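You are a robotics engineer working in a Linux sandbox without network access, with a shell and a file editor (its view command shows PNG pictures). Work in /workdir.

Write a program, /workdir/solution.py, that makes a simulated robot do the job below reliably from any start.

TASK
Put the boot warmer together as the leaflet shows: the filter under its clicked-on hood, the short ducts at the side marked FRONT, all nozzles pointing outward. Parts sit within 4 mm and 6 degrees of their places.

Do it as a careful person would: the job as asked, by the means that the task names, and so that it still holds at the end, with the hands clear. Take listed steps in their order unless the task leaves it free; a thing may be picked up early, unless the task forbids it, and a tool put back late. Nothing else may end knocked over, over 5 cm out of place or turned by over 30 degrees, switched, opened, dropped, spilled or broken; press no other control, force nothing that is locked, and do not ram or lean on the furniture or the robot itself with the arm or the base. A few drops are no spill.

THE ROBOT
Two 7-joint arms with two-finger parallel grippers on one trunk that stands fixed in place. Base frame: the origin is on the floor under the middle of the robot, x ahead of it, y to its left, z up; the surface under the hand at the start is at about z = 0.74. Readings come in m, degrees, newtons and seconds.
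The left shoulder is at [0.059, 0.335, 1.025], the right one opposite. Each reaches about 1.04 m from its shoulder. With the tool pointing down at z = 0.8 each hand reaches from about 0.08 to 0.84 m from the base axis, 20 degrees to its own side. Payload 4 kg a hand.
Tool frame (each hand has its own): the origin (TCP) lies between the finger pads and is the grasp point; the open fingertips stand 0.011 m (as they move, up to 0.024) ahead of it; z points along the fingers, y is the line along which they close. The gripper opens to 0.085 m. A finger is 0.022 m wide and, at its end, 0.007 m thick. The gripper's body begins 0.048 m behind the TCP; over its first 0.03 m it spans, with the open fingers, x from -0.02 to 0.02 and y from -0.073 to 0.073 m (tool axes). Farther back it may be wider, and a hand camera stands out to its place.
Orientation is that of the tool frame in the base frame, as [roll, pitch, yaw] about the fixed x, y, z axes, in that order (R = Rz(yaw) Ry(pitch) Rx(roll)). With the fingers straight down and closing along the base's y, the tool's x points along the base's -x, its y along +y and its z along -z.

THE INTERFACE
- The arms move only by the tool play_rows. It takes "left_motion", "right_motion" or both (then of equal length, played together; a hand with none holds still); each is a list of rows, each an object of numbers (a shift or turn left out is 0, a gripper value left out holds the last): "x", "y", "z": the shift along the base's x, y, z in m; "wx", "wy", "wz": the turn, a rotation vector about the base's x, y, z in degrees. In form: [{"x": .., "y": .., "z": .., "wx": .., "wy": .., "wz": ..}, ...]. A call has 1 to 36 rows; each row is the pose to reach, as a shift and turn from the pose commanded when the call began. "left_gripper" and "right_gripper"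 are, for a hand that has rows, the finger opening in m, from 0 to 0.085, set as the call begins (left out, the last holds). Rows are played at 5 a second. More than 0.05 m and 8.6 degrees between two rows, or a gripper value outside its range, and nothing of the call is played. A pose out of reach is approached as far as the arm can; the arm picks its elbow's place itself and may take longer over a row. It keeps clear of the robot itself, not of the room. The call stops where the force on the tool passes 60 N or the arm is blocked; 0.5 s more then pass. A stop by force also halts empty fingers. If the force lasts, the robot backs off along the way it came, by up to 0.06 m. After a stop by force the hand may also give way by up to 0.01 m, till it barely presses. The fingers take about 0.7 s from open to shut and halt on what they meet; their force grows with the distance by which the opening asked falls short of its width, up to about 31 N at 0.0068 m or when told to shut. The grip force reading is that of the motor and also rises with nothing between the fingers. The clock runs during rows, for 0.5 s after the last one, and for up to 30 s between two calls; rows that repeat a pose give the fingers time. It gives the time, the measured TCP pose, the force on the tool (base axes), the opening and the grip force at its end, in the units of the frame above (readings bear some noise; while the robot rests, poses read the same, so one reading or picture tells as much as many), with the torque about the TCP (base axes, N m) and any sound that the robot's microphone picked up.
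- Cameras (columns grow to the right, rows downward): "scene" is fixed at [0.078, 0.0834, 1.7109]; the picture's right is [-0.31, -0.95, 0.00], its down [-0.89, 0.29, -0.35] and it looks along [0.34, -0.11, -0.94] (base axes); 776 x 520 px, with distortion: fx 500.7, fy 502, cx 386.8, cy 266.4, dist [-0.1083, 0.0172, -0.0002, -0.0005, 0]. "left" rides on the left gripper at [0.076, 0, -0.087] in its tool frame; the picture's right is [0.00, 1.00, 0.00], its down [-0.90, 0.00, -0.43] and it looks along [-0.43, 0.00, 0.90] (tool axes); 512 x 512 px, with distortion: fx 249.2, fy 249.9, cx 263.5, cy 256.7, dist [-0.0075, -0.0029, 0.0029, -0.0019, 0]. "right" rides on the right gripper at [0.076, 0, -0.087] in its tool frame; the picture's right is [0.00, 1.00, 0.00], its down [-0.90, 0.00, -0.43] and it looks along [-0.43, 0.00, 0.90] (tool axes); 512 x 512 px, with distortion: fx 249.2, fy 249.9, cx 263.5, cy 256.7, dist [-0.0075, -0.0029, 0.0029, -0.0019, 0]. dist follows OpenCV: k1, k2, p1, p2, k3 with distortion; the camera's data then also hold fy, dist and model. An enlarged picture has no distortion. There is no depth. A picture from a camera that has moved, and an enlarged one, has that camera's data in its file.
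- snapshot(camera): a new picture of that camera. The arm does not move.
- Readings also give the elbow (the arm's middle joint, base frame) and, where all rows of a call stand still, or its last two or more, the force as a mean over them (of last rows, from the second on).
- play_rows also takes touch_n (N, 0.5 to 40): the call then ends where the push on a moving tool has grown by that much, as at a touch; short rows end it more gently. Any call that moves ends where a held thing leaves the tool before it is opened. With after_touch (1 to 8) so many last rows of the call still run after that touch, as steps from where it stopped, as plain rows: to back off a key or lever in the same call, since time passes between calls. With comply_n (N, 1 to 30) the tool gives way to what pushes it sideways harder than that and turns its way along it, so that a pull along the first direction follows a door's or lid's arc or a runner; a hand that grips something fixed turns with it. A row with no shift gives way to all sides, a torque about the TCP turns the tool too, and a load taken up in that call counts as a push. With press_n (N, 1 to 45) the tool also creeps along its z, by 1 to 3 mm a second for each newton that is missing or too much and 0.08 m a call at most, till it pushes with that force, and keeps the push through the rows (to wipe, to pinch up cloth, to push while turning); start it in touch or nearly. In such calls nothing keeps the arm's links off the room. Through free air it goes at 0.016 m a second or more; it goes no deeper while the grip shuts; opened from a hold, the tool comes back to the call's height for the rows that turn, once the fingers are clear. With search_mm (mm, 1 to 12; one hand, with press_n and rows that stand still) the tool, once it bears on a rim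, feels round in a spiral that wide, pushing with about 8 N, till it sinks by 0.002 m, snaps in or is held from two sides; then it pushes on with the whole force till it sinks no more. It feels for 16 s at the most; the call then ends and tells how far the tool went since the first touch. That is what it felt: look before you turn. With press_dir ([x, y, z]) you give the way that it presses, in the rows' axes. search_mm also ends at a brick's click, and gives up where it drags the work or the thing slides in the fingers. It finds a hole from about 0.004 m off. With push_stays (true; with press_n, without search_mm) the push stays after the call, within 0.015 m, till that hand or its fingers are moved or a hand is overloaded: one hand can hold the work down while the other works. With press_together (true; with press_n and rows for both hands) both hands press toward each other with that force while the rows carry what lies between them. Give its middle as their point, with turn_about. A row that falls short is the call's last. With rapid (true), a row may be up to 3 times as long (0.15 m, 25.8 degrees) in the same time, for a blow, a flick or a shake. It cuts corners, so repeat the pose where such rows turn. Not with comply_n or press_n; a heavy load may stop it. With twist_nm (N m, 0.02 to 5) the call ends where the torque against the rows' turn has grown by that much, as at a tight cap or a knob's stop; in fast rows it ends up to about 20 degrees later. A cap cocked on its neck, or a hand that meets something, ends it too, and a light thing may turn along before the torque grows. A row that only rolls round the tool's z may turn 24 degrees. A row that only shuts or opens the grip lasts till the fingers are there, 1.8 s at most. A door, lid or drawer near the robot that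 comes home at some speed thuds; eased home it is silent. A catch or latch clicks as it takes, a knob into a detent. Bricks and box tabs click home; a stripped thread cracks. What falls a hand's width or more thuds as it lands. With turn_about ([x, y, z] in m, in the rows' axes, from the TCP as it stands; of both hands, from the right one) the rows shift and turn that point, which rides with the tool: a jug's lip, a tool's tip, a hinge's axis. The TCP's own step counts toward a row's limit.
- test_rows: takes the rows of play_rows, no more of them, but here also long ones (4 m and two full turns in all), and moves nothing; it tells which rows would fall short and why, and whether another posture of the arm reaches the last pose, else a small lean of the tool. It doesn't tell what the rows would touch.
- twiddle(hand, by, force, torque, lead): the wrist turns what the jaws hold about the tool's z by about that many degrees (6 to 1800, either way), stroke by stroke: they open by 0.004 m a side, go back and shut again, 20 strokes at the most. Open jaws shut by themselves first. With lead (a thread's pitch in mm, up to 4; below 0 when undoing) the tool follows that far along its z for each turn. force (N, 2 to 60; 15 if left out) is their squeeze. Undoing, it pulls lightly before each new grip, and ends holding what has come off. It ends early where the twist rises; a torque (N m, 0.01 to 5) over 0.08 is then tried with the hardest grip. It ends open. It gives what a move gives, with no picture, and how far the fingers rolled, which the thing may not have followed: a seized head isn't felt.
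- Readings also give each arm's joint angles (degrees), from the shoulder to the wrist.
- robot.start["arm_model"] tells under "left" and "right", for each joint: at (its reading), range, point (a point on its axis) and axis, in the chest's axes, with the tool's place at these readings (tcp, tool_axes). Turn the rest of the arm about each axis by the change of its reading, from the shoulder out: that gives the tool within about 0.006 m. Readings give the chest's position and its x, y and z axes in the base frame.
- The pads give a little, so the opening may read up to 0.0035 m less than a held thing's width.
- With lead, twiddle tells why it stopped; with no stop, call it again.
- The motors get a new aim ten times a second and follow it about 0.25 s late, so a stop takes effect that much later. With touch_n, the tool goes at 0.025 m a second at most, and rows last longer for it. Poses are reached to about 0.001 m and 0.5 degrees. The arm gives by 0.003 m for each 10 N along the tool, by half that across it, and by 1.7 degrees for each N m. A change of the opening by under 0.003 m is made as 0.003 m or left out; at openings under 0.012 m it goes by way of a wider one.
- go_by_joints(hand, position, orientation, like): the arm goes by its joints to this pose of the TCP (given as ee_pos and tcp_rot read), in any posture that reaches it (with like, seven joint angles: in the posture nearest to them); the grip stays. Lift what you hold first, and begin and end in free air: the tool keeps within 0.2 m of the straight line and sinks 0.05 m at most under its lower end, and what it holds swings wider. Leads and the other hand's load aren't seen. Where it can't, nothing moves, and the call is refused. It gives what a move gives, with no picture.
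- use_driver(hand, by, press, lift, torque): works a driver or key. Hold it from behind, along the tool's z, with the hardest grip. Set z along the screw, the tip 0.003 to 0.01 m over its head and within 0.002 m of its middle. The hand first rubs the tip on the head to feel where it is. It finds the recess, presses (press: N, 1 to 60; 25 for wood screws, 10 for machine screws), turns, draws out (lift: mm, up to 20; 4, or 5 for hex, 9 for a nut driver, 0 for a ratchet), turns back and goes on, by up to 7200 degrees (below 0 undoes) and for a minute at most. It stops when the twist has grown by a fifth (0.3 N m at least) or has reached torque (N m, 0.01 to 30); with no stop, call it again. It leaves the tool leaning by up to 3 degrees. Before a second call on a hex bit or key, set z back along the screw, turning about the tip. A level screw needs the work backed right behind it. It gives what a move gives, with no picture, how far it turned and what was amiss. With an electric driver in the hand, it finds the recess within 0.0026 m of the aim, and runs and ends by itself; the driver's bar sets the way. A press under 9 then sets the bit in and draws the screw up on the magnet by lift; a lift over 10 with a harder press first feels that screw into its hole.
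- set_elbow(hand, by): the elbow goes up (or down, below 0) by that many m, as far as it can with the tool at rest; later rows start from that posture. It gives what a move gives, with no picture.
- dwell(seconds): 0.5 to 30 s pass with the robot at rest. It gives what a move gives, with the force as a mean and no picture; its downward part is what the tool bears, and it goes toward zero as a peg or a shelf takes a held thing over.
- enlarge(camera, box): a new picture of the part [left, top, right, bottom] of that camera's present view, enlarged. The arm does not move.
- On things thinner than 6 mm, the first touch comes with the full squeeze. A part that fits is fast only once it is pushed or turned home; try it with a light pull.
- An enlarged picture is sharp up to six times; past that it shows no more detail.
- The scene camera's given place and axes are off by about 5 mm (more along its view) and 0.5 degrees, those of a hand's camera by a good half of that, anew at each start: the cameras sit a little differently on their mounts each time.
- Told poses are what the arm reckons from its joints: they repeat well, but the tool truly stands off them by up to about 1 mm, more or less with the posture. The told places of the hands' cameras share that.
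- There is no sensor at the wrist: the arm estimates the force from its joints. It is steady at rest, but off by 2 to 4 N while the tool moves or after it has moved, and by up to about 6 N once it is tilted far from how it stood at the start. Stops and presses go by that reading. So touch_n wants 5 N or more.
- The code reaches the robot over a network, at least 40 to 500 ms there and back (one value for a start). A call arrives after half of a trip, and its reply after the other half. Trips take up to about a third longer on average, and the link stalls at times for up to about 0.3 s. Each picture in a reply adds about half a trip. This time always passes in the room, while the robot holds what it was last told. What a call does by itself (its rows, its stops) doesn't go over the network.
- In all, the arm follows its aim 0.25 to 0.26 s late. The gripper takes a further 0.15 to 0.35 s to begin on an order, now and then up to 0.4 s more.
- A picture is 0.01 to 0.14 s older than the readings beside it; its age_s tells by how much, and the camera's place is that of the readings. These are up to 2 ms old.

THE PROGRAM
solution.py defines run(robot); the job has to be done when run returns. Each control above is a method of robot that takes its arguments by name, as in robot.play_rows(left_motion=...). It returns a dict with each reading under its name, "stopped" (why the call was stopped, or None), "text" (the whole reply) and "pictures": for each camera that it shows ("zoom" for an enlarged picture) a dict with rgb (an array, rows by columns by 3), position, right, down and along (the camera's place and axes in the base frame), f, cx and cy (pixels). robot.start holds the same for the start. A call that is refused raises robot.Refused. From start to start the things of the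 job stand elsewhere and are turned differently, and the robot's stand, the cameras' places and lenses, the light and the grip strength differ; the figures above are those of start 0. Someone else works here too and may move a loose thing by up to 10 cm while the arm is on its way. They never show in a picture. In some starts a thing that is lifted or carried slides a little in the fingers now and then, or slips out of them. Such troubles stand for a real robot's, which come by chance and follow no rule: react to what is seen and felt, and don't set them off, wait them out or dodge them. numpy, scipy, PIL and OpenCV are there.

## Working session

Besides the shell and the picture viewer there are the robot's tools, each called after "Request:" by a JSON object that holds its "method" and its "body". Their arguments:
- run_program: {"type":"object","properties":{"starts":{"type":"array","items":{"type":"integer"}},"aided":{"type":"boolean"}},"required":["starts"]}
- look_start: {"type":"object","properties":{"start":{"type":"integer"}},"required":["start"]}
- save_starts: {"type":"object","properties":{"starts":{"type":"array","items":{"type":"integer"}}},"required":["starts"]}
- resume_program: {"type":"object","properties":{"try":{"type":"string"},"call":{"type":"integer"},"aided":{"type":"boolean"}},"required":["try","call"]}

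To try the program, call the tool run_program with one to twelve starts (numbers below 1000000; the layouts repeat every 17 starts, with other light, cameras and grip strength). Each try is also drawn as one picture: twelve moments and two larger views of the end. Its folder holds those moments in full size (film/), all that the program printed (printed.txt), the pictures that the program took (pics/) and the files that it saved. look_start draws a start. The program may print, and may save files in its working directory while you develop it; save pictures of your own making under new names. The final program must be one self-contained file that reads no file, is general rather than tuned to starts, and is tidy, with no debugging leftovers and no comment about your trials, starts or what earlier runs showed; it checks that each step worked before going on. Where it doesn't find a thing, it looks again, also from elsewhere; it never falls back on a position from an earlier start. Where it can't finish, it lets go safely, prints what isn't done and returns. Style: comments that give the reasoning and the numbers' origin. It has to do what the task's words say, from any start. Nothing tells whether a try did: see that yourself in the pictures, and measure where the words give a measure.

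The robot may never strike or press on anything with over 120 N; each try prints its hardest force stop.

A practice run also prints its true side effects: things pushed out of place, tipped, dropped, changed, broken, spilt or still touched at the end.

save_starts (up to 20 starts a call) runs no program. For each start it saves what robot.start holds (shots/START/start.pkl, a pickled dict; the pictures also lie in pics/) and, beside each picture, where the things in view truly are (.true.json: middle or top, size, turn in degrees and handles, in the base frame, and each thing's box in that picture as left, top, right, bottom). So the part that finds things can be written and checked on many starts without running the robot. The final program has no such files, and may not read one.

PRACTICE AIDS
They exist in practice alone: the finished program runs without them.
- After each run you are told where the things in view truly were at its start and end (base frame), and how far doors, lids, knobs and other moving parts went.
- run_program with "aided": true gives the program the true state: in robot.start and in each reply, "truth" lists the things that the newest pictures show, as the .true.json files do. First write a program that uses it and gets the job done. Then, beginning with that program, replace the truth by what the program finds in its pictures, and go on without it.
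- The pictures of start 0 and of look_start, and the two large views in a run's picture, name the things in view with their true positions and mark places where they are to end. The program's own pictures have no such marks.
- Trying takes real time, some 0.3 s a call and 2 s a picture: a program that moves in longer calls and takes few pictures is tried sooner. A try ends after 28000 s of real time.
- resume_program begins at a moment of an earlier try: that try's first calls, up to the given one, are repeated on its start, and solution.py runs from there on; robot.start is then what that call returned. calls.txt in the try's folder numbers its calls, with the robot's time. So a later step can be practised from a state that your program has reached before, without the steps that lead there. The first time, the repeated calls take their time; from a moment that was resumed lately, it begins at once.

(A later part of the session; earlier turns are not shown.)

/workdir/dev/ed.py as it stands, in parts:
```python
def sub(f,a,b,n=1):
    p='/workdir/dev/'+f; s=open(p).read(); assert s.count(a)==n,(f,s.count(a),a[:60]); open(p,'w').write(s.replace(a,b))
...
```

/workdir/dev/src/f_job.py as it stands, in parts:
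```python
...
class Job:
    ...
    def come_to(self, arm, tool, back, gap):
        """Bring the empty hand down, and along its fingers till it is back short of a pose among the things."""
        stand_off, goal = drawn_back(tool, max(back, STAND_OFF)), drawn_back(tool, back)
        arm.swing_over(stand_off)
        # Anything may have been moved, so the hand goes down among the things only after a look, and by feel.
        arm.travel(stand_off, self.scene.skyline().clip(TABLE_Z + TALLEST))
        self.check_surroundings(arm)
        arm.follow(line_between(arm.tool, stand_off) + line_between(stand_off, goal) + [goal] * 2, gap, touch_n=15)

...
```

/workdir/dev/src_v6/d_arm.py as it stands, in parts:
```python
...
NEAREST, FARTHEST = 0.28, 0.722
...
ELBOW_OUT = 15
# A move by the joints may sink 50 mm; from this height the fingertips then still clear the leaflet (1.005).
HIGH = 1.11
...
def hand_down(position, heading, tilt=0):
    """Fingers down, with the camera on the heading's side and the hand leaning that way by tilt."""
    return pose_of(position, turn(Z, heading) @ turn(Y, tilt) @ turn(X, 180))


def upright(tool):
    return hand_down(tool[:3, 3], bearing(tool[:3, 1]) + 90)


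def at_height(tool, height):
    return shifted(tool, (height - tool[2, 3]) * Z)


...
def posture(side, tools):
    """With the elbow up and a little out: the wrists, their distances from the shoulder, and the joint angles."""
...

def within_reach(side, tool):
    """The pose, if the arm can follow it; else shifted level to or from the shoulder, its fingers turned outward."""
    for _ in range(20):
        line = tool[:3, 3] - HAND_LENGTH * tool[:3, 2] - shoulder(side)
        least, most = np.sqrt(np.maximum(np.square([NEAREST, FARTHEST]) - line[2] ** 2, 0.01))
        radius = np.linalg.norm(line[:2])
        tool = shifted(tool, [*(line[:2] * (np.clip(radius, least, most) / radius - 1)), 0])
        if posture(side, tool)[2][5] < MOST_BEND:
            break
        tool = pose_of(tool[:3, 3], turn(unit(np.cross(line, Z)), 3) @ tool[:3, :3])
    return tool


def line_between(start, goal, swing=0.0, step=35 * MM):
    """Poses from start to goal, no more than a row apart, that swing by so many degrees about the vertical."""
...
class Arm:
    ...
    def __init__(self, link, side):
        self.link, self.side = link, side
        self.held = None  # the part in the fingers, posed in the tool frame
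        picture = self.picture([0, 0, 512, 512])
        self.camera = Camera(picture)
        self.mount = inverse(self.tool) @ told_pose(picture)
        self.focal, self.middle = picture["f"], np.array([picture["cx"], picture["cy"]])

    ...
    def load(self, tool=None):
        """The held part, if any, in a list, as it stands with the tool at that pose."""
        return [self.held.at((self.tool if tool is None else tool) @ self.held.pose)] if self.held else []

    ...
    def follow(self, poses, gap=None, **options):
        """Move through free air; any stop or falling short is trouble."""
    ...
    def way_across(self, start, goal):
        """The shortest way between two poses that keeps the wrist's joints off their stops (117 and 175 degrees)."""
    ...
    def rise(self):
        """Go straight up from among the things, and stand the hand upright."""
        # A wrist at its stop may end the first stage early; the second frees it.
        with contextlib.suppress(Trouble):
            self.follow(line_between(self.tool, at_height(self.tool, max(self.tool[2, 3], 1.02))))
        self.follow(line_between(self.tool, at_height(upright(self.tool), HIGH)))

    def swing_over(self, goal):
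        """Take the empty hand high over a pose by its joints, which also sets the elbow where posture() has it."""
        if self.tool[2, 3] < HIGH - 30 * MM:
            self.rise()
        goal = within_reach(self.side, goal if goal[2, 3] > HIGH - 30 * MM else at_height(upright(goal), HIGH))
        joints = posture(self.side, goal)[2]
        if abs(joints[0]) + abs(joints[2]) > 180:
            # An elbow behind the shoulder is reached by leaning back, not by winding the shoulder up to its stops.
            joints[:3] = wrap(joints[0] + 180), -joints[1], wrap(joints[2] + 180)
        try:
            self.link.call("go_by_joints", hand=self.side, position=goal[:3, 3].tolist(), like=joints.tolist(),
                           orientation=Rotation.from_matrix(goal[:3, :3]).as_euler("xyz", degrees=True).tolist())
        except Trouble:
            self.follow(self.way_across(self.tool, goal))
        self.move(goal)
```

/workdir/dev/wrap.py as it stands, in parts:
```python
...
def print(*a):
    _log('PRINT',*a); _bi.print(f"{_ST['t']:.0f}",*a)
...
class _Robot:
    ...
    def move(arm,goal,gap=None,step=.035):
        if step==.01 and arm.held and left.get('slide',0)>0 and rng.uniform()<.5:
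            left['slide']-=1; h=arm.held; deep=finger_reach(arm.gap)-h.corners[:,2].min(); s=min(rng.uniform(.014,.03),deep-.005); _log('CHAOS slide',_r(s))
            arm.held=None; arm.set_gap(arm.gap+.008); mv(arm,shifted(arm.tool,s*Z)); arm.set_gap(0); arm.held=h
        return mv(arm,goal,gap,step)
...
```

```bash
cd /workdir/dev && cp -r src src_v7 && cat > /tmp/e.py <<'EOF'
from ed import *
sub('src/d_arm.py','''def within_reach(side, tool):''','''def within_reach(side, tool, nearest=NEAREST):''')
sub('src/d_arm.py','''np.square([NEAREST, FARTHEST])''','''np.square([nearest, FARTHEST])''')
sub('src/d_arm.py','''# A move by the joints may sink''','''# With a raised wrist this far from the shoulder, the elbow is well in front of it. Work begins from there, so that
# the shoulder afterwards leans back instead of winding round.
ELBOW_AHEAD = 0.58
# A move by the joints may sink''')
sub('src/d_arm.py','''        self.held = None  # the part in the fingers, posed in the tool frame
''','''        self.held = None  # the part in the fingers, posed in the tool frame
        self.entry = self.tool  # where the last move by the joints ended
''')
sub('src/d_arm.py','''        self.follow(line_between(self.tool, at_height(upright(self.tool), HIGH)))
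''','''        try:
            self.follow(line_between(self.tool, at_height(upright(self.tool), HIGH)))
        except Trouble:
            # A shoulder that has wound up to its stop unwinds on the way back.
            self.follow(self.way_across(self.tool, self.entry), touch_n=15)
''')
sub('src/d_arm.py','''            self.follow(self.way_across(self.tool, goal))
        self.move(goal)
''','''            self.follow(self.way_across(self.tool, goal))
        self.move(goal)
        self.entry = goal
''')
sub('src/f_job.py','''        arm.swing_over(stand_off)
''','''        arm.swing_over(within_reach(arm.side, at_height(upright(stand_off), HIGH), ELBOW_AHEAD))
''')
EOF
PYTHONPATH=. python3 /tmp/e.py; cat > /tmp/a.py <<'EOF'
from devutil import *
S=load()
for x,y in((0.3,0.3),(0.32,0.21),(0.25,0.05),(0.5,0.3)):
    t=S.within_reach('left',S.hand_down([x,y,S.HIGH],0),0.58); print(t[:3,3].round(2),S.posture('left',t)[2].round())
EOF
PYTHONPATH=. python3 /tmp/a.py; cat wrap.py | head -120
```

```text
# ================= development logging (not part of the final program) =================
import pickle as _pk, time as _tm, traceback as _tb, builtins as _bi
_LOG=open('log.txt','w'); _REC=[]; _T0=_tm.time(); _ST={'t':0,'truth':None,'pic':0}
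_KIND={'boot warmer base':'base','long air duct':'long duct','short air duct':'short duct','orange nozzle':'nozzle','charcoal filter':'filter','filter hood':'hood'}
def _log(*a):
    _LOG.write(f"[{_ST['t']:6.1f} c{len(_REC)} p{_ST['pic']}] "+' '.join(str(x) for x in a)+'\n'); _LOG.flush()
def print(*a):
    _log('PRINT',*a); _bi.print(f"{_ST['t']:.0f}",*a)
def _r(v,k=1e3,d=1): return np.round(np.asarray(v,float)*k,d).tolist()
def _vs(b):
    T=[t for t in _ST['truth'] or [] if _KIND.get(t['name'])==b.kind]
    if not T: return ''
    t=min(T,key=lambda t:np.linalg.norm(np.array(t['centre'])-b.centre))
    return f"vs truth {_r(b.centre-t['centre'])} yaw {(bearing(b.pose[:3,0])-t['yaw']+90)%180-90:.1f} lean {lean_of(b):.1f}/{t['tilt']}"
class _Robot:
    def __init__(s,r): s._r=r; s.start=r.start; s.Refused=r.Refused
    def __getattr__(s,name):
        f=getattr(s._r,name)
        def call(**k):
            try: r=f(**k)
            except s.Refused as e:
                _log('REFUSED',name,e); _REC.append((name,k,None)); raise
            _ST['t']=r.get('t',_ST['t'])
            if r.get('truth'): _ST['truth']=r['truth']+[t for t in _ST['truth'] or [] if not any(u['name']==t['name'] and np.linalg.norm(np.subtract(u['centre'],t['centre']))<.03 for u in r['truth'])][:15]
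            q={a:b for a,b in r.items() if a!='pictures'}
            if r.get('pictures'):
                _ST['pic']+=1
                q['pictures']={c:{a:b for a,b in p.items() if a!='rgb'} for c,p in r['pictures'].items()}
            _REC.append((name,k,q))
            if name!='play_rows' and (r.get('heard') or r['stopped']): _log('  ',name,r['stopped'],r.get('heard'))
            if name=='play_rows' and ((r['stopped'] and 'as much as was asked' not in r['stopped']) or r.get('heard') or 'press_n' in k):
                h='left' if 'left_motion' in k else 'right'
                _log('   play',{a:b for a,b in k.items() if 'motion' not in a},'z',_r(r[h+'_ee_pos']),'F',r[h+'_contact_force'],(r['stopped'] or '')[:90],'HEARD '+str(r['heard']) if r.get('heard') else '',[l[:150] for l in r['text'].split('\n') if 'first touch' in l] or '')
            return r
        return call
def _hook(owner,name,after=None,before=None):
    f=owner[name] if isinstance(owner,dict) else getattr(owner,name)
    def g(*a,**k):
        c=before(*a,**k) if before else None
        r=f(*a,**k)
        if after: after(r,c,*a,**k)
        return r
    if isinstance(owner,dict): owner[name]=g
    else: setattr(owner,name,g)
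_SC=[]
_hook(globals(),'agreement',lambda r,c,*a:_SC.append(round(float(r[0]),2)))
def _tilt(t): return int(round(np.degrees(np.arcsin(-t[2,0]))))
_hook(Job,'next_plan',lambda r,c,j,place:_log(f'PLAN place {place}',r[0].part.kind,'direct' if r[1] else 'DETOUR',r[0].side,'w',_r(r[0].grip.width),'tilt',_tilt(r[0].part.pose@r[0].grip.pose),_tilt(r[0].goal.pose@r[0].grip.pose),'from',_r(r[0].part.centre,d=0),f'lean {lean_of(r[0].part):.0f}','to',_r(r[0].goal.centre,d=0),f'lean {lean_of(r[0].goal):.0f}',f'real {_tm.time()-_T0:.0f}'))
def _clr(*a,**k): _SC.clear()
_hook(globals(),'refit',lambda r,c,b,*a,**k:_log('  refit',b.kind,_r(r.centre-b.centre),f'{apart(r.pose,b.pose)[1]:.1f}',_SC[-3:],_vs(r)),_clr)
def _held(r,c,j,arm,v):
    _log('  held',_r(arm.held.centre-c.centre),'turn',_r(turn_between(c.pose,arm.held.pose),1),'n',len(_SC)-9,max(_SC[:9]),max(_SC[9:]),round(float(edges_in_place(arm.load()[0],[v],j.scene.bodies())),2),_vs(arm.load()[0]))
def _held0(j,arm,v): _SC.clear(); return arm.held
_hook(globals(),'offset',lambda r,c,a,b:_ST.__setitem__('off',(_r(a.centre-b.centre),round(float(r[1]),1))))
_hook(Job,'find_held',_held,_held0)
_hook(Arm,'feel_to',lambda r,c,arm,g:_log('  feel',_r(r),'F',arm.reading('contact_force')))
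_hook(Arm,'set_gap',lambda r,c,arm,g:g==0 and _log('  gap',_r(arm.gap)))
def _sw(r,c,arm,g):
    j=np.array(arm.reading('joint angles')); m=posture(arm.side,arm.tool)[2]
    if abs(j-m).max()>25: _log('  swing',arm.side,j.round(),m.round())
_hook(Arm,'swing_over',_sw)
_hook(Scene,'stray_area',lambda r,c,*a:_log('  stray',int(r)) if r>150 else None)
def _seated(r,c,g,views,o):
    if len(views)<=2: _log('  seated?',g.kind,_SC[-1],_ST['off'],r is not None and _vs(r))
    else: _ST.setdefault('ss',[]).append(_SC[-1] if r else -_SC[-1])
_hook(globals(),'seated_fit',_seated)
_hook(Scene,'__init__',lambda r,c,s,views,far,b,e:_log('SCENE',len(views),'views; base',_r(b.centre),f'{bearing(b.pose[:3,0]):.1f}','seated',sorted(s.seated),_ST['ss'][-10:],'loose',' '.join(f"{p.kind[:2]}{_r(p.centre,d=0)}{int(lean_of(p))}/{float(agreement(p,views,s.bodies(but=p))[0]):.2f}".replace('.0,',',').replace('.0]',']').replace(' ','') for p in s.loose)))
_EP=[]
_hook(globals(),'edges_in_place',lambda r,c,*a:_EP.append(round(float(r),2)))
_hook(globals(),'stayed_behind',lambda r,c,*a:_log('  lift',bool(r),_EP[-7:]))
_PADS=[]
_hook(globals(),'line_up_camera',lambda r,c,v,p:_PADS.append((v,p)))
_hook(Job,'calibrate',lambda r,c,j:_log('CAL',[_r(a.camera.error/IN_SI,1,2) for a in j.arms.values()],[round(float(edges_in_place(p,[v],[])),2) for v,p in _PADS[-2:]]))
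_hook(globals(),'right_way_up',lambda r,c,p,*a:COLOUR[p.kind]==GREY and _wayup(_SC[-(4 if p.kind=='hood' else 2):]))
def _wayup(s):
    if max(s[1:])>s[0]-.1: _log('  way up',s)
def _look(r,c,arm,*b):
    j=_ST.get('job'); sc=j and j.scene
    _ST.setdefault('views',{})[_ST['pic']]=dict(side=arm.side,tool=arm.tool,gap=arm.gap,hands=[(a.tool,a.gap) for a in j.arms.values()],error=arm.camera.error.copy(),table=arm.camera.table,held=arm.held and (arm.held.kind,arm.held.pose),loads=[(x.kind,x.pose) for a in j.arms.values() for x in a.load()],bodies=sc and [(x.kind,x.pose) for x in sc.bodies()],seated=sc and list(sc.seated),call=len(_REC))
_hook(Arm,'picture_of',_look)
_CHAOS=None
def _chaos(robot):
    rng=np.random.default_rng(int(abs(robot.start['left_ee_pos'][0])*1e4+robot.start['pictures']['scene']['f']*100)); left=dict(_CHAOS)
    trav=Arm.travel; pick=Job.pick
    def travel(arm,goal,sky):
        k=arm.held and arm.held.kind; j=_ST['job']
        if k and sky.min()<.9 and left.get(k,0)>0 and j.direct_now and rng.uniform()<left[k]:
            left[k]-=1; fol=arm.follow
            def cut(poses,gap=None):
                del arm.follow
                n=max(2,int(len(poses)*rng.uniform(.1,.7))); poses=poses[:n]; t=poses[-1]
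                fol(poses+[t]*2)
                tip=t@pose_of(rotation=turn(Y if rng.uniform()<.6 else X,rng.choice([-1,1])*rng.uniform(12,25)))
                if GRID.headroom(arm.moving(tip),sky)>.01:
                    with contextlib.suppress(Trouble): arm.move(tip)
                arm.held=None; arm.set_gap(.085); _log('CHAOS drop',k,_r(arm.tool[:3,3]))
                raise Trouble('dropped on purpose')
            arm.follow=cut
        return trav(arm,goal,sky)
    mv=Arm.move
    def move(arm,goal,gap=None,step=.035):
        if step==.01 and arm.held and left.get('slide',0)>0 and rng.uniform()<.5:
            left['slide']-=1; h=arm.held; deep=finger_reach(arm.gap)-h.corners[:,2].min(); s=min(rng.uniform(.014,.03),deep-.005); _log('CHAOS slide',_r(s))
            arm.held=None; arm.set_gap(arm.gap+.008); mv(arm,shifted(arm.tool,s*Z)); arm.set_gap(0); arm.held=h
        return mv(arm,goal,gap,step)
    Arm.move=move
    def pk(j,arm,plan,**k):
        if left.get('moved',0)>0 and rng.uniform()<.15:
            left['moved']-=1; a=rng.uniform(0,360); d=rng.uniform(.015,.1)*turn(Z,a)@X
            plan.part.pose=shifted(plan.part.pose,d); _log('CHAOS belief',plan.part.kind,_r(d))
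        return pick(j,arm,plan,**k)
    _hook(Job,'next_plan',lambda r,c,j,place:setattr(j,'direct_now',r[1]))
    ins=Job.insert; sg=Job.seat_goal; ptc=Arm.press_till_click; fill=Job.fill; ft=Arm.feel_to
    def insert(j,arm,place,goal):
        if place in left.get('base',[]):
            left['base']=[p for p in left['base'] if p!=place]; d=pose_of(rng.uniform(.02,.08)*turn(Z,rng.uniform(0,360))@X)
            j.scene.move_base(j.scene.base.at(d@j.scene.base.pose)); goal=goal.at(d@goal.pose); _log('CHAOS base',_r(d[:3,3]))
        if place==1 and left.get('soft'):Traceback (most recent call last):
  File "/tmp/a.py", line 1, in <module>
    from devutil import *
  File "/workdir/dev/devutil.py", line 1, in <module>
    import pickle,glob,numpy as np,cv2,sys,importlib,types,os
ModuleNotFoundError: No module named 'cv2'
```

```bash
cd /workdir/dev && grep -n "PRINT\|DROP\|CHAOS" ../runs/021_start76/log.txt | head -30 | cut -c1-160
```

```text
9:[ 135.1 c66 p23] CHAOS drop filter [494.9, -108.7, 890.3]
10:[ 135.1 c66 p23] PRINT Looking again: dropped on purpose.
19:[ 259.4 c114 p34] CHAOS drop hood [445.2, -201.5, 875.5]
20:[ 259.4 c114 p34] PRINT Looking again: dropped on purpose.
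62:[ 594.8 c254 p71] PRINT Looking again: the hood does not go in.
87:[ 943.1 c370 p103] PRINT Looking again: the hood does not go in.
111:[1289.2 c497 p135] CHAOS belief hood [-66.1, -38.6, 0.0]
112:[1303.8 c503 p136] PRINT Looking again: something seems to have been moved.
132:[1477.5 c587 p155] CHAOS drop long duct [568.5, -266.3, 932.0]
133:[1477.5 c587 p155] PRINT Looking again: dropped on purpose.
221:[2075.4 c922 p235] PRINT Looking again: the long duct could not be brought to its place.
306:[2664.7 c1246 p307] PRINT Looking again: the long duct could not be brought to its place.
387:[3295.6 c1568 p379] PRINT Looking again: the long duct could not be brought to its place.
469:[4014.7 c1923 p462] PRINT Looking again: the long duct could not be brought to its place.
552:[4729.8 c2267 p542] PRINT Looking again: the long duct could not be brought to its place.
633:[5452.0 c2615 p622] PRINT Looking again: the long duct could not be brought to its place.
715:[6194.0 c2964 p702] PRINT Looking again: the long duct could not be brought to its place.
798:[6951.0 c3311 p782] PRINT Looking again: the long duct could not be brought to its place.
880:[7683.4 c3657 p862] PRINT Looking again: the long duct could not be brought to its place.
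967:[8384.9 c4010 p942] PRINT Looking again: the long duct could not be brought to its place.
968:[8401.0 c4016 p942] PRINT Not done: long duct, short duct, short duct, nozzle, nozzle, nozzle, nozzle, the last check
```

```bash
cd /workdir/dev && PYTHONPATH=.:$PYTHONPATH python3 /tmp/a.py; sed -n 11,128p ../runs/021_start76/log.txt | cut -c1-190
```

```text
[0.48 0.27 1.11] [-18.  18. -38.  77.  11.  89. -19.]
[0.44 0.15 1.11] [ -1.  18. -38.  77.  11.  89. -36.]
[ 0.3  -0.02  1.11] [ 30.  18. -38.  77.  11.  89. -67.]
[0.5  0.3  1.11] [-18.  20. -34.  73.  11.  90. -15.]
[ 154.3 c72 p23]   swing right [ 93. -14.  57. 102.  22.  80. 116.] [ -86.   10. -120.  100.   19.   79.  118.]
[ 207.0 c94 p31] SCENE 6 views; base [527.8, -114.5, 769.9] -96.5 seated [0] [0.64, -0.21, -0.14, -0.12, -0.21, -0.15, -0.08, -0.07, -0.2, -0.06] loose no[483,-410,784]0/0.84 no[446,-283,784
[ 207.0 c94 p31] PLAN place 1 hood direct right w 71.0 tilt 0 0 from [363.0, -286.0, 750.0] lean 0 to [528.0, -114.0, 806.0] lean 0 real 187
[ 225.9 c96 p31]   swing left [  5. -12.  66. 128. -36.  88. -50.] [-171.   11. -112.  127.  -37.   87.  -52.]
[ 241.5 c102 p33]   refit hood [-0.4, -0.9, 0.1] 0.1 [0.98, 0.97, 0.98] vs truth [-0.2, -0.9, 0.5] yaw -0.7 lean 0.0/0
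[ 246.5 c105 p33]   feel -0.9 F [-0.4, 1.8, 0.9]
[ 251.9 c109 p33]   gap 70.9
[ 253.5 c111 p34]   lift False [0.18, 0.18, 0.08, 0.11, 0.59, 0.58, 0.96]
[ 259.4 c114 p34] CHAOS drop hood [445.2, -201.5, 875.5]
[ 259.4 c114 p34] PRINT Looking again: dropped on purpose.
[ 276.0 c120 p34]   swing right [ 94. -14.  57. 102.  22.  80. 116.] [ -87.   10. -121.  100.   19.   79.  118.]
[ 328.8 c142 p42] SCENE 6 views; base [527.8, -114.6, 769.9] -96.5 seated [0] [0.67, -0.22, -0.14, -0.11, -0.18, -0.11, -0.08, -0.07, -0.21, -0.06] loose no[483,-410,784]0/0.86 no[446,-283,7
[ 328.8 c142 p42] PLAN place 1 hood DETOUR right w 21.0 tilt 10 10 from [406.0, -249.0, 751.0] lean 90 to [356.0, -116.0, 752.0] lean 90 real 340
[ 365.8 c144 p42]   swing left [ 21. -12.  75. 127. -31.  92. -46.] [-154.   11. -102.  126.  -33.   91.  -47.]
[ 380.2 c150 p44]   refit hood [-0.3, -0.4, 1.3] 0.5 [0.94, 0.95, 0.95] vs truth [-0.0, -1.3, 0.3] yaw -58.8 lean 89.7/90
[ 380.2 c150 p44]   way up [0.95, 0.94, 0.64, 0.49]
[ 384.5 c152 p44]   feel -0.1 F [-0.6, 1.3, 1.0]
[ 388.3 c155 p44]   gap 20.8
[ 389.9 c157 p45]   lift False [0.07, 0.1, 0.12, 0.1, 0.2, 0.5, 0.8]
[ 394.1 c161 p48]   held [0.1, -0.4, -0.0] turn [0.0, -0.1, 0.2] n 20 0.69 0.85 0.76 vs truth [-0.5, -0.5, 0.0] yaw 76.1 lean 90.1/91
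[ 401.9 c165 p48]   feel 6.2 F [-0.5, 1.0, 2.5]
[ 405.1 c168 p49]   refit hood [0.7, -0.1, -1.8] 3.4 [0.93, 0.93, 0.94] vs truth [-0.3, -0.1, -1.3] yaw 80.8 lean 90.5/90
[ 405.1 c168 p49] PLAN place 1 hood DETOUR right w 71.0 tilt 40 -50 from [357.0, -116.0, 751.0] lean 91 to [316.0, -28.0, 750.0] lean 0 real 387
[ 408.0 c170 p49]   swing left [ 21. -15.  77. 127. -27.  93. -47.] [-158.   11. -102.  126.  -30.   94.  -44.]
[ 430.1 c178 p51]   refit hood [-0.0, 0.2, 2.0] 3.2 [0.92, 0.92, 0.93] vs truth [-0.3, 0.1, 0.6] yaw -72.2 lean 89.9/90
[ 436.5 c182 p51]   feel -0.2 F [1.0, 1.3, 2.8]
[ 440.7 c185 p51]   gap 70.9
[ 442.3 c187 p52]   lift False [0.2, 0.08, 0.07, 0.25, 0.34, 0.58, 0.96]
[ 453.6 c193 p55]   held [0.1, 0.4, 0.1] turn [0.2, 0.0, -0.0] n 20 0.74 0.94 0.96 vs truth [-0.2, -0.9, 0.2] yaw -0.5 lean 0.2/0
[ 461.7 c197 p55]   feel 6.5 F [2.6, 0.4, 3.8]
[ 464.7 c200 p56]   refit hood [0.1, 0.1, 0.0] 0.1 [0.9, 0.9, 0.92] vs truth [0.1, 0.1, 0.5] yaw -0.1 lean 0.0/0
[ 464.7 c200 p56] PLAN place 1 hood direct right w 25.0 tilt 0 0 from [316.0, -28.0, 751.0] lean 0 to [528.0, -115.0, 806.0] lean 0 real 434
[ 492.4 c210 p58]   refit hood [-0.1, -0.5, 0.0] 0.1 [0.93, 0.93, 0.93] vs truth [-0.0, -0.4, 0.5] yaw -0.2 lean 0.0/0
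[ 498.4 c214 p58]   feel -0.1 F [-0.5, 0.1, 0.3]
[ 503.6 c218 p58]   gap 24.8
[ 505.2 c220 p59]   lift False [0.24, 0.28, 0.24, 0.33, 0.76, 0.74, 0.96]
[ 508.7 c223 p61]   refit base [-0.7, 0.2, 0.0] 0.1 [0.91, 0.91, 0.91] vs truth [0.1, -0.4, 1.9] yaw -0.3 lean 0.0/0
[ 508.7 c224 p62]   held [-0.4, 0.3, -0.0] turn [-0.2, -0.2, 0.3] n 10 0.86 0.94 0.95 vs truth [-0.2, -0.7, -0.4] yaw -0.0 lean 0.1/0
[ 514.5 c226 p62]   feel 20.1 F [-0.5, -0.3, 0.4]
[ 515.7 c229 p64]   refit base [0.0, 0.0, 0.0] 0.0 [0.9, 0.9, 0.91] vs truth [0.1, -0.4, 1.9] yaw -0.3 lean 0.0/0
[ 515.7 c230 p65]   held [-0.1, -0.3, -0.0] turn [-0.0, 0.1, 0.0] n 10 0.84 0.94 0.96 vs truth [-0.2, -0.2, 0.3] yaw -0.5 lean 0.1/0
[ 523.9 c234 p65]   feel 20.3 F [-1.6, 1.2, -0.4]
[ 541.0 c235 p65]    play {'press_n': 10, 'press_dir': [0, 0, -1], 'search_mm': 3} z [531.2, -114.0, 843.5] F [-4.4, 0.8, 8.3]   ['the right tool went since the first touch: [0.0032, 0.0003,
[ 542.2 c238 p67]   refit base [0.1, -0.0, 0.0] 0.0 [0.89, 0.89, 0.89] vs truth [0.1, -0.5, 1.9] yaw -0.3 lean 0.0/0
[ 542.2 c239 p68]   held [0.1, -0.0, 0.0] turn [-0.1, -0.3, 0.1] n 10 0.87 0.91 0.95 vs truth [-0.4, -0.6, 0.3] yaw -0.3 lean 0.2/0
[ 550.1 c243 p68]   feel 20.0 F [-0.2, -0.9, -0.5]
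[ 567.3 c244 p68]    play {'press_n': 10, 'press_dir': [0, 0, -1], 'search_mm': 3} z [530.3, -115.0, 843.6] F [-0.9, 3.1, 6.4]   ['the right tool went since the first touch: [0.0032, -0.0004
[ 568.4 c247 p70]   refit base [-0.2, -0.1, 0.0] 0.0 [0.92, 0.92, 0.83] vs truth [-0.1, -0.5, 2.0] yaw -0.3 lean 0.1/0
[ 568.4 c248 p71]   held [-0.2, 0.3, -0.0] turn [-0.1, -0.5, -0.0] n 10 0.84 0.9 0.95 vs truth [-0.0, -0.5, 0.1] yaw -0.6 lean 0.3/0
[ 576.4 c252 p71]   feel 20.0 F [0.5, -0.2, 1.6]
[ 593.6 c253 p71]    play {'press_n': 10, 'press_dir': [0, 0, -1], 'search_mm': 3} z [530.5, -115.0, 843.3] F [-2.1, 1.4, 7.0]   ['the right tool went since the first touch: [0.003, -0.0007,
[ 594.8 c254 p71] PRINT Looking again: the hood does not go in.
[ 618.6 c262 p72]   feel 15.0 F [-2.0, -0.6, 2.0]
[ 634.1 c268 p72]   swing right [ 93. -13.  58. 101.  22.  80. 117.] [ -85.   10. -119.  100.   19.   80.  119.]
[ 687.1 c284 p77]   swing right [  34.  -15.   26.  106.   11.   89. -109.] [-139.   15. -150.  106.   12.   90. -113.]
[ 783.9 c315 p88] SCENE 14 views; base [527.7, -114.6, 769.9] -96.5 seated [0] [0.58, -0.18, -0.12, -0.12, -0.18, -0.13, -0.07, -0.06, -0.19, -0.06] loose no[482,-410,784]0/0.83 no[446,-283,
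[ 783.9 c315 p88] PLAN place 1 hood direct right w 25.0 tilt 0 0 from [317.0, -27.0, 750.0] lean 0 to [528.0, -115.0, 806.0] lean 0 real 733
[ 832.3 c323 p90]   refit hood [-1.2, -0.4, 0.0] 0.2 [0.97, 0.97, 0.97] vs truth [-0.1, -0.3, 0.5] yaw 0.1 lean 0.0/0
[ 838.4 c327 p90]   feel 0.4 F [-1.3, -1.3, 0.1]
[ 843.6 c331 p90]   gap 24.8
[ 845.4 c333 p91]   lift False [0.17, 0.21, 0.24, 0.27, 0.7, 0.71, 0.95]
[ 853.9 c337 p93]   refit base [-0.9, -0.1, 0.0] 0.2 [0.87, 0.86, 0.86] vs truth [-0.2, -0.7, 1.9] yaw -0.4 lean 0.0/0
[ 853.9 c338 p94]   held [-0.7, 0.3, -0.0] turn [-0.0, -0.4, 0.3] n 10 0.85 0.9 0.94 vs truth [-0.8, -0.7, -0.9] yaw -0.4 lean 0.2/0
[ 862.2 c342 p94]   feel 19.4 F [-1.1, -0.4, 0.2]
[ 863.4 c345 p96]   refit base [0.2, 0.2, 0.0] 0.0 [0.89, 0.89, 0.88] vs truth [-0.1, -0.5, 1.9] yaw -0.4 lean 0.0/0
[ 863.4 c346 p97]   held [0.3, -0.2, -0.0] turn [0.1, 0.0, 0.0] n 10 0.86 0.91 0.96 vs truth [-0.7, -0.3, -0.4] yaw -0.4 lean 0.2/0
[ 871.7 c350 p97]   feel 19.5 F [-1.2, -0.5, 0.2]
[ 888.8 c351 p97]    play {'press_n': 10, 'press_dir': [0, 0, -1], 'search_mm': 3} z [530.1, -115.6, 842.8] F [-0.4, 0.1, 6.9]   ['the right tool went since the first touch: [0.0032, -0.0012
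[ 890.0 c354 p99]   refit base [0.2, 0.1, -0.0] 0.1 [0.84, 0.84, 0.84] vs truth [0.1, -0.4, 1.9] yaw -0.3 lean 0.0/0
[ 890.0 c355 p100]   held [0.2, -0.1, -0.0] turn [-0.1, -0.0, 0.0] n 10 0.86 0.91 0.97 vs truth [-0.7, -0.4, -0.8] yaw -0.7 lean 0.1/0
[ 898.3 c359 p100]   feel 19.6 F [-2.5, -0.7, 1.1]
[ 915.5 c360 p100]    play {'press_n': 10, 'press_dir': [0, 0, -1], 'search_mm': 3} z [530.3, -114.2, 842.9] F [-3.5, 2.3, 6.7]   ['the right tool went since the first touch: [0.0031, 0.0002
[ 916.7 c363 p102]   refit base [-0.2, -0.1, 0.0] 0.0 [0.85, 0.85, 0.82] vs truth [-0.1, -0.4, 1.9] yaw -0.4 lean 0.1/0
[ 916.7 c364 p103]   held [-0.4, 0.2, -0.0] turn [0.0, -0.1, 0.0] n 10 0.85 0.88 0.94 vs truth [-0.8, -0.6, -0.7] yaw -0.4 lean 0.1/0
[ 924.7 c368 p103]   feel 19.6 F [-1.7, 0.9, 0.8]
[ 941.9 c369 p103]    play {'press_n': 10, 'press_dir': [0, 0, -1], 'search_mm': 3} z [530.9, -114.6, 843.0] F [-2.9, 2.7, 6.6]   ['the right tool went since the first touch: [0.0031, -0.000
[ 943.1 c370 p103] PRINT Looking again: the hood does not go in.
[ 971.8 c379 p104]   feel 14.3 F [-1.8, -0.1, 0.9]
[ 983.8 c385 p104]   swing right [ 94. -14.  58. 102.  22.  80. 116.] [ -86.   10. -121.  100.   20.   80.  118.]
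[1036.5 c401 p109]   swing right [  35.  -16.   26.  106.   11.   89. -110.] [-139.   15. -151.  106.   12.   90. -113.]
[1133.4 c432 p120] SCENE 14 views; base [527.8, -114.7, 770.0] -96.5 seated [] [-0.49, -0.19, -0.15, -0.12, -0.15, -0.12, -0.08, -0.05, -0.17, -0.05] loose no[483,-410,784]0/0.81 no[446,-283
[1133.4 c432 p120] PLAN place 0 filter DETOUR left w 60.0 tilt -41 50 from [543.0, -142.0, 803.0] lean 89 to [328.0, -248.0, 765.0] lean 0 real 1028
[1181.7 c440 p122]   refit filter [0.4, 0.9, -0.6] 2.0 [0.98, 0.97, 0.98] vs truth [1.2, 0.2, -0.4] yaw 13.3 lean 89.8/90
[1188.5 c444 p122]   feel -0.8 F [1.0, -0.3, 1.7]
[1193.9 c448 p122]   gap 60.1
[1195.5 c450 p123]   lift False [0.39, 0.39, 0.44, 0.94, 0.92, 0.95, 0.93]
[1203.5 c455 p126]   held [-0.6, -0.2, 0.3] turn [0.0, 1.2, -0.0] n 20 0.91 0.94 0.92 vs truth [-0.6, -0.4, -0.2] yaw 0.2 lean 1.5/179
[1211.6 c459 p126]   feel 6.0 F [-0.1, -0.4, 2.8]
[1214.8 c462 p127]   refit filter [-0.4, -0.6, -0.1] 2.1 [0.95, 0.96, 0.96] vs truth [-1.4, 0.4, -0.1] yaw -2.1 lean 0.0/179
[1214.8 c462 p127] PLAN place 0 filter direct right w 14.0 tilt 0 0 from [328.0, -249.0, 765.0] lean 0 to [528.0, -115.0, 787.0] lean 0 real 1080
[1237.8 c468 p127]   swing right [ 83. -12.  54. 100.  10.  86.  -2.] [ -91.   10. -121.   99.    9.   86.   -3.]
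[1247.2 c472 p129]   refit filter [0.7, -0.4, 0.0] 1.6 [0.95, 0.97, 0.96] vs truth [-0.7, 0.1, -0.1] yaw -0.5 lean 0.0/179
[1253.0 c476 p129]   feel 0.2 F [-1.8, -0.5, 0.3]
[1257.7 c480 p129]   gap 13.9
[1259.3 c482 p130]   lift False [0.37, 0.43, 0.45, 0.56, 0.76, 0.76, 0.83]
[1262.9 c485 p132]   refit base [-0.7, 0.5, -0.0] 0.1 [0.92, 0.91, 0.91] vs truth [0.2, -0.2, 2.0] yaw -0.4 lean 0.0/0
[1262.9 c486 p133]   held [-0.4, -0.1, 0.0] turn [0.2, 0.1, 0.1] n 10 0.85 0.9 0.9 vs truth [-0.5, -0.6, -0.7] yaw -0.4 lean 0.1/180
[1273.8 c491 p133]   feel 6.0 F [-2.7, 1.6, 1.5]
[1276.9 c495 p135]   seated? filter 0.93 ([0.3, 0.3, 0.1], 0.4) vs truth [-0.5, -1.0, -0.0] yaw -0.5 lean 0.0/180
[1276.9 c495 p135] PLAN place 1 hood direct right w 25.0 tilt 0 0 from [318.0, -27.0, 750.0] lean 0 to [527.0, -114.0, 806.0] lean 0 real 1127
[1289.2 c497 p135] CHAOS belief hood [-66.1, -38.6, 0.0]
[1303.8 c503 p136] PRINT Looking again: something seems to have been moved.
[1322.3 c509 p136]   swing right [ 93. -14.  57. 102.  22.  80. 116.] [ -88.   10. -122.  100.   19.   79.  119.]
[1378.2 c533 p144] SCENE 6 views; base [527.8, -114.6, 769.9] -96.5 seated [0] [0.81, -0.12, -0.14, -0.11, -0.18, -0.16, -0.1, -0.07, -0.18, -0.06] loose no[483,-410,784]0/0.85 no[446,-283,7
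[1378.2 c533 p144] PLAN place 1 hood direct right w 25.0 tilt 0 0 from [319.0, -26.0, 750.0] lean 0 to [528.0, -115.0, 806.0] lean 0 real 1192
[1410.5 c541 p146]   refit hood [-1.6, -1.5, 0.0] 0.2 [0.92, 0.93, 0.92] vs truth [0.1, -0.8, 0.5] yaw -0.7 lean 0.0/0
[1415.2 c544 p146]   feel -0.5 F [-0.5, 0.7, 1.0]
[1419.3 c547 p146]   gap 24.8
[1420.9 c549 p147]   lift False [0.27, 0.29, 0.31, 0.28, 0.73, 0.44, 0.96]
[1424.3 c552 p149]   refit base [-0.8, 0.1, 0.0] 0.1 [0.9, 0.9, 0.9] vs truth [0.0, -0.5, 2.0] yaw -0.4 lean 0.0/0
[1424.3 c553 p150]   held [0.1, 0.2, -0.0] turn [-0.1, -0.2, 0.2] n 10 0.89 0.92 0.96 vs truth [-3.0, 1.2, 4.3] yaw -0.8 lean 0.5/0
[1432.8 c557 p150]   feel 7.5 F [-2.2, 0.7, 0.6]
[1434.2 c558 p150]    play {'press_n': 12, 'press_dir': [0, 0, -1]} z [526.7, -113.9, 830.9] F [-5.6, -1.1, 12.8]   
[1435.5 c559 p150]    play {'press_n': 20, 'press_dir': [0, 0, -1]} z [526.3, -114.2, 829.8] F [-7.9, -2.1, 18.6]  HEARD snap 
[1436.9 c560 p150]    play {'press_n': 6, 'press_dir': [0, 0, -1]} z [526.3, -114.2, 829.8] F [-3.7, 0.4, 4.3]   
[1440.3 c564 p152]   seated? hood 0.92 ([-0.2, 0.1, 0.5], 0.2) vs truth [-0.3, -0.4, -0.5] yaw -0.6 lean 0.0/0
[1440.3 c564 p152] PLAN place 2 long duct direct right w 32.6 tilt 0 0 from [569.0, -266.0, 800.0] lean 0 to [562.0, -183.0, 840.0] lean 0 real 1236
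[1458.3 c574 p154]   refit long duct [-0.2, 0.8, 0.0] 2.4 [0.94, 0.94, 0.93] vs truth [0.1, -0.7, 0.5] yaw 0.4 lean 0.1/0
```

```bash
cd /workdir/dev && sed -n 1,10p ../runs/021_start76/log.txt | cut -c1-190; cat src/c_scene.py | sed -n 95,330p
```

```text
[  58.2 c31 p12]   swing right [ 94. -14.  57. 102.  22.  80. 116.] [ -87.   10. -122.  100.   19.   79.  118.]
[  74.6 c42 p18] CAL [[1.11, 3.73, 0.94, 0.24, -0.43, 0.46], [0.88, 0.58, -3.11, 0.14, -0.14, 0.27]] [0.75, 0.73]
[  84.1 c46 p20] SCENE 6 views; base [527.7, -114.6, 769.9] -96.5 seated [] [-0.21, -0.14, -0.12, -0.12, -0.19, -0.15, -0.08, -0.06, -0.17, -0.07] loose no[483,-410,784]0/0.87 no[446,-283,78
[  84.1 c46 p20] PLAN place 0 filter direct right w 14.0 tilt 0 0 from [329.0, -79.0, 765.0] lean 0 to [528.0, -115.0, 787.0] lean 0 real 96
[ 117.5 c54 p22]   refit filter [-0.7, -0.9, -0.0] 0.1 [0.93, 0.94, 0.94] vs truth [-0.2, -0.3, -0.0] yaw -0.1 lean 0.0/0
[ 122.0 c57 p22]   feel -0.4 F [-0.2, -0.9, 0.7]
[ 126.8 c61 p22]   gap 13.9
[ 128.5 c63 p23]   lift False [0.46, 0.46, 0.43, 0.43, 0.87, 0.85, 0.9]
[ 135.1 c66 p23] CHAOS drop filter [494.9, -108.7, 890.3]
[ 135.1 c66 p23] PRINT Looking again: dropped on purpose.
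    # A blank sheet such as the leaflet scores under 0.4, the base with every part on it over 0.5.
    if score < 0.45:
        return None
    return fit(Body("base", pose_of([*middle, TABLE_Z], turn(Z, yaw)), shape), views, [], STANDING,
               [(8, False), (5, False), (3, False), (2, False)])[0]


def face_front(base, views):
    """The base with its -y toward the dark FRONT label, or None if the label doesn't show."""
    strip = np.array(box(np.linspace(-20, 20, 15), (-3, 0, 3), (0,)))
    contrasts = []
    for way in ALIKE["base"]:
        ratios = []
        for view in views:
            # The label's place is compared with the white beside it, which shares its light and shade.
            spots = [view.project(carry(base.pose @ way, (LABEL + shift * Y + strip) * MM))[0] for shift in (0, 13)]
            pixels = np.array(spots, np.float32)
            labels = cv2.remap(view.labels, pixels, None, cv2.INTER_NEAREST, borderValue=UNSEEN)
            light = np.median(cv2.remap(view.rgb[..., 1], pixels, None, cv2.INTER_LINEAR), axis=1)
            if (labels != UNSEEN).all() and (labels[1] == WHITE).mean() > 0.8:
                ratios.append(light[0] / light[1])
        contrasts.append(np.median(ratios) if ratios else np.nan)
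    front = np.argmin(contrasts)
    return base.at(base.pose @ ALIKE["base"][front]) if contrasts[1 - front] - contrasts[front] > 0.15 else None


def turned_like(body, like):
    """Of the body's poses that look the same, the one nearest to like's."""
    return min((body.at(body.pose @ same) for same in ALIKE[body.kind]), key=lambda way: apart(way.pose, like.pose)[1])


def colour_volume(views, colour, known):
    """For cells stacked over the table: 1 where all views show that colour, down to -1 where they show the table."""
    votes = np.zeros((LAYERS, *GRID.size), np.float32)
    seen = np.zeros_like(votes)
    for view in views:
        evidence = np.select([view.labels == colour, view.labels == TABLE, view.labels == WHITE,
                              view.labels == OTHER, view.labels == UNSEEN], [1, -2, -0.5, -0.5, np.nan], 0)
        for body in known[1:]:
            evidence[view.silhouette(body, 3 * MM) & (view.labels != UNSEEN)] = 0
        evidence = evidence.astype(np.float32)
        for layer in range(len(votes)):
            plane = view.onto_plane(evidence, GRID, TABLE_Z + (layer + 0.5) * LAYER, np.nan)
            votes[layer] += np.nan_to_num(plane)
            seen[layer] += ~np.isnan(plane)
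    return np.clip(votes / np.maximum(seen, 2), -1, 1)


@functools.cache
def probes(kind):
    """Points just inside a part's skin and just outside it."""
    shape = SHAPES[kind]
    points = shape.centre + np.random.default_rng(0).uniform(-1, 1, (40000, 3)) * (shape.radius + 10 * MM)
    depth = shape.distance(points) / MM
    return points[(depth > -6) & (depth < -2)][:70], points[(depth > 4) & (depth < 10)][:70]


def guesses_at(volume, cell, kinds, level):
    """The few resting poses near that cell that suit the volume best and differ clearly."""
    shifts = np.mgrid[-10:11, -10:11].reshape(2, -1, 1)
    ranked = []
    for kind in kinds:
        for down, yaw in itertools.product(RESTS[kind], range(0, 360, 15)):
            body = resting(kind, down, yaw, GRID.points[cell], level)
            means = []
            for points in probes(kind):
                points = carry(body.pose, points)
                points = points[points[:, 2] > level]
                layers = np.minimum((points[:, 2] - TABLE_Z) // LAYER, len(volume) - 1).astype(int)
                rows, columns = (np.clip(c + s, 0, n - 1) for c, s, n in zip(GRID.cell(points), shifts, GRID.size))
                means.append(volume[layers, rows, columns].mean(1))
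            # Inside counts for more: seen from above, the volume trails off over and under a part.
            score = means[0] - 0.5 * means[1] + 0.1 * (lean_of(body) < 1)
            ranked.append((score.max(), body.at(shifted(body.pose, [*shifts[:, score.argmax(), 0] * GRID.step, 0]))))
    ranked.sort(key=lambda entry: -entry[0])
    guesses = []
    for score, body in ranked:
        if len(guesses) == 12 or score < max(0.3, ranked[0][0] - 0.35):
            break
        if all(guess.kind != body.kind or offset(guess, body)[1] > 35 for guess in guesses):
            guesses.append(body)
    return guesses


def slack_of(body):
    """A standing part has only x, y and its turn free; a fallen one may also lie aslant."""
    return STANDING if lean_of(body) < 1 else (20, 20, 3, 5, 5, 20)


# Real parts score 0.65 to 0.9 in a survey, chance likenesses among other things up to 0.57.
SURE, LIKELY = 0.7, 0.6


def identify(guesses, views, known):
    """The fitted guess that the views bear out best, after its score."""
    best = (0, None)
    # A glossy side that mirrors the table or a nozzle misleads the rough fit, so edges alone are tried too.
    for aslant, rounds in ((False, ROUGH), (False, [(5, False), (3, False)]), (True, ROUGH * 2)):
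        for guess in guesses:
            body = fit(guess, views, known, FREE if aslant else slack_of(guess), rounds + FINE[:2])[0]
            (score, area), gap = agreement(body, views, known), body.clearance(known)
            # Parts mostly stand, and lie aslant only if they lean on something.
            score += 0.03 * (lean_of(body) < 1) - 0.08 * (aslant and gap > 3 * MM)
            # 1500 mm2 is about one whole view of the smallest part; nothing lies inside another thing.
            if score > best[0] and area > 1500 and gap > -3 * MM and body.corners[:, 2].min() > TABLE_Z - 5 * MM:
                best = (score, body)
        if best[0] > SURE:
            break
    return best


def find_parts(views, known):
    """The loose parts, given the base (first) and the parts that sit on it."""
    known, first_loose = list(known), len(known)
    to_base = inverse(known[0].pose)
    on_base = (abs(GRID.points @ to_base[:2, :2].T + to_base[:2, 3]) < SHAPES["base"].corners[:, :2].max(0)).all(-1)
    # Parts stand on the table; dark things on the floor or drawn on the leaflet have none around them.
    table = np.any([view.onto_plane(view.labels, GRID, TABLE_Z) == TABLE for view in views], axis=0) | on_base
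    amid_table = np.clip(4 * ndimage.uniform_filter(table.astype(float), 27) - 0.8, 0, 1)

    def wanted(colour):
        return [kind for kind in COLOUR if COLOUR[kind] == colour
                and sum(place[0] == kind for place in PLACES) > sum(body.kind == kind for body in known)]

    @functools.cache
    def evidence(colour, count):
        """The colour's volume and, from above, its peaks, which wide areas of it (the floor) don't give."""
        volume = colour_volume(views, colour, known[:count])
        volume[:int(BASE_TOP * MM / LAYER), on_base] = -1
        peaks = ndimage.gaussian_filter(np.maximum(volume, 0), 1.5).max(0)
        return volume, (peaks - 0.5 * ndimage.uniform_filter(peaks, 35)) * amid_table

    def examine(colour, cell, needed):
        level = TABLE_Z + on_base[cell] * BASE_TOP * MM
        score, body = identify(guesses_at(evidence(colour, len(known))[0], cell, wanted(colour), level), views, known)
        if score > needed:
            known.append(body)
        return score

    # Grey comes last: by then the dark slits and panels of the others are accounted for.
    for colour in (ORANGE, TEAL, GREY):
        tried, doubtful = np.zeros(GRID.size, bool), []
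        while wanted(colour) and len(doubtful) < 20:
            peaks = np.where(tried, 0, evidence(colour, len(known))[1])
            if peaks.max() < 0.12:
                break
            cell = np.unravel_index(peaks.argmax(), GRID.size)
            score = examine(colour, cell, SURE)
            if score <= SURE:
                doubtful.append((score, cell))
                tried |= np.linalg.norm(GRID.points - GRID.points[cell], axis=-1) < 35 * MM
        for _, cell in sorted(doubtful, reverse=True)[:6]:
            if wanted(colour):
                examine(colour, cell, LIKELY)
    return known[first_loose:]


def find_seated(views, base, expected):
    """The parts that sit in their places, by place; those expected count as hiding others at first."""
    seated = {place: seat(base, place) for place in expected}
    for _ in range(2):
        found = {}
        for place in range(len(PLACES)):
            others = [base] + [body for other, body in seated.items() if other != place and (place, other) != (1, 0)]
            body = seated_fit(seat(base, place), views, others)
            if body:
                found[place] = body
        # What a part sits on may be hidden under it.
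        seated = {GOES_ON[place]: seat(base, GOES_ON[place]) for place in found if place in GOES_ON} | found
    return seated


def seated_fit(goal, views, others):
    """The part as it sits at its goal, or None if the views don't show it within 3 mm and 4 degrees."""
    body = fit(goal, views, others, (2, 2, 2, 2, 2, 3), [(3, False)] + FINE)[0]
    score, area = agreement(body, views, others)
    distance, angle = offset(body, goal)
    if score > 0.55 and area > 400 and distance < 3 * MM and angle < 4:
        return fit(goal, views, others, (1, 1, 0.05, 0.05, 0.05, 1.5), FINE)[0]
    return None


def refit(body, views, others, needed=0.55):
    """The body as these close views show it, which has to be about where it was thought to be.

    Edges alone are the surer guide from nearby; colour reaches farther, but a glossy side can mirror the table.
    """
    fits = [fit(body, views, others, slack_of(body), rounds + FINE)[0]
            for rounds in ([(3, False), (2.5, False)], [(6, False), (3, False)], [(6, True), (3, True), (2.5, False)])]
    score, fitted = max(((agreement(fitted, views, others)[0], fitted) for fitted in fits), key=lambda entry: entry[0])
    distance, angle = offset(fitted, body)
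    if score < needed or distance > 12 * MM or angle > 20:
        raise Trouble(f"the {body.kind} is not as it was thought to be")
    return fitted


def stayed_behind(part, lift, view, others):
    """Whether a part has clearly come up by less than half of the hand's lift, as the fingers slid up on it."""
    low, high = [0], [0]
    for height in np.linspace(0, lift, 7):
        body = fit(part.at(shifted(part.pose, height * Z)), [view], others, (1.5, 1.5, 2, 1.5, 1.5, 1),
                   [(2.5, False)] + FINE)[0]
        (low if (body.centre - part.centre)[2] < lift / 2 else high).append(edges_in_place(body, [view], others))
    # A true fit has over 0.7 of its edges in place.
    return max(low) > max(0.6, max(high) + 0.15)


def held_fit(known, tool, own, side, others):
    """A held part as it now sits, given where it sat; None if the two views don't show it.

    Between the pads it can tip, and slide down or along the fingers. The hand's own view says little about a slide,
    and the other hand's view is off by a millimetre or two, so the height alone is taken from that.
    """
    axes, best = upright(tool)[:3, :3], (0.55, None)
    ways = [-Z] if tool[2, 2] < -0.99 else [-Z, tool[:3, 2]]
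    for tips in ([0], [4, -4, 8, -8], [13, -13, 18, -18, 25, -25]):
        for tip, way, slide in itertools.product(tips, ways, range(-10, 36, 5)):
            start = known.at(tool @ pose_of(rotation=turn(Y, tip)) @ inverse(tool) @ known.pose)
            seen = fit(start.at(shifted(start.pose, slide * MM * way)), [side], others,
                       (1.5, 1.5, 3, 1, 1 + abs(tip) / 4, 1), [(3, False)] + FINE, axes)[0]
            rise = (seen.centre - start.centre)[2]
            borne_out, area = agreement(seen, [side], others)
            # The scores waver by some 0.05, so a change has to show more clearly than that.
            guesses = [(start.at(shifted(start.pose, way * rise / way[2])), (2.5, 1.5, 1, 0.7, 4, 0.7), 0.05)]
            if not tip and abs(rise) < 3 * MM:
                guesses.append((known, (1.5, 1.5, 0.05, 0.5, 0.5, 0.5), 0))
            for guess, slack, doubt in guesses:
                body = fit(guess, [own], others, slack, [(3.5, False)] * bool(tip) + [(2.5, False)] + FINE, axes)[0]
                # The fingers may hide a small part from the other hand, whose view then counts for less.
                score = np.average([edges_in_place(body, [own], others), borne_out], weights=[1, min(area / 300, 1)])
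                best = max(best, (score - doubt - abs(tip) / 300, body), key=lambda entry: entry[0])
        if best[0] > 0.72:
            break
    return best[1]
```

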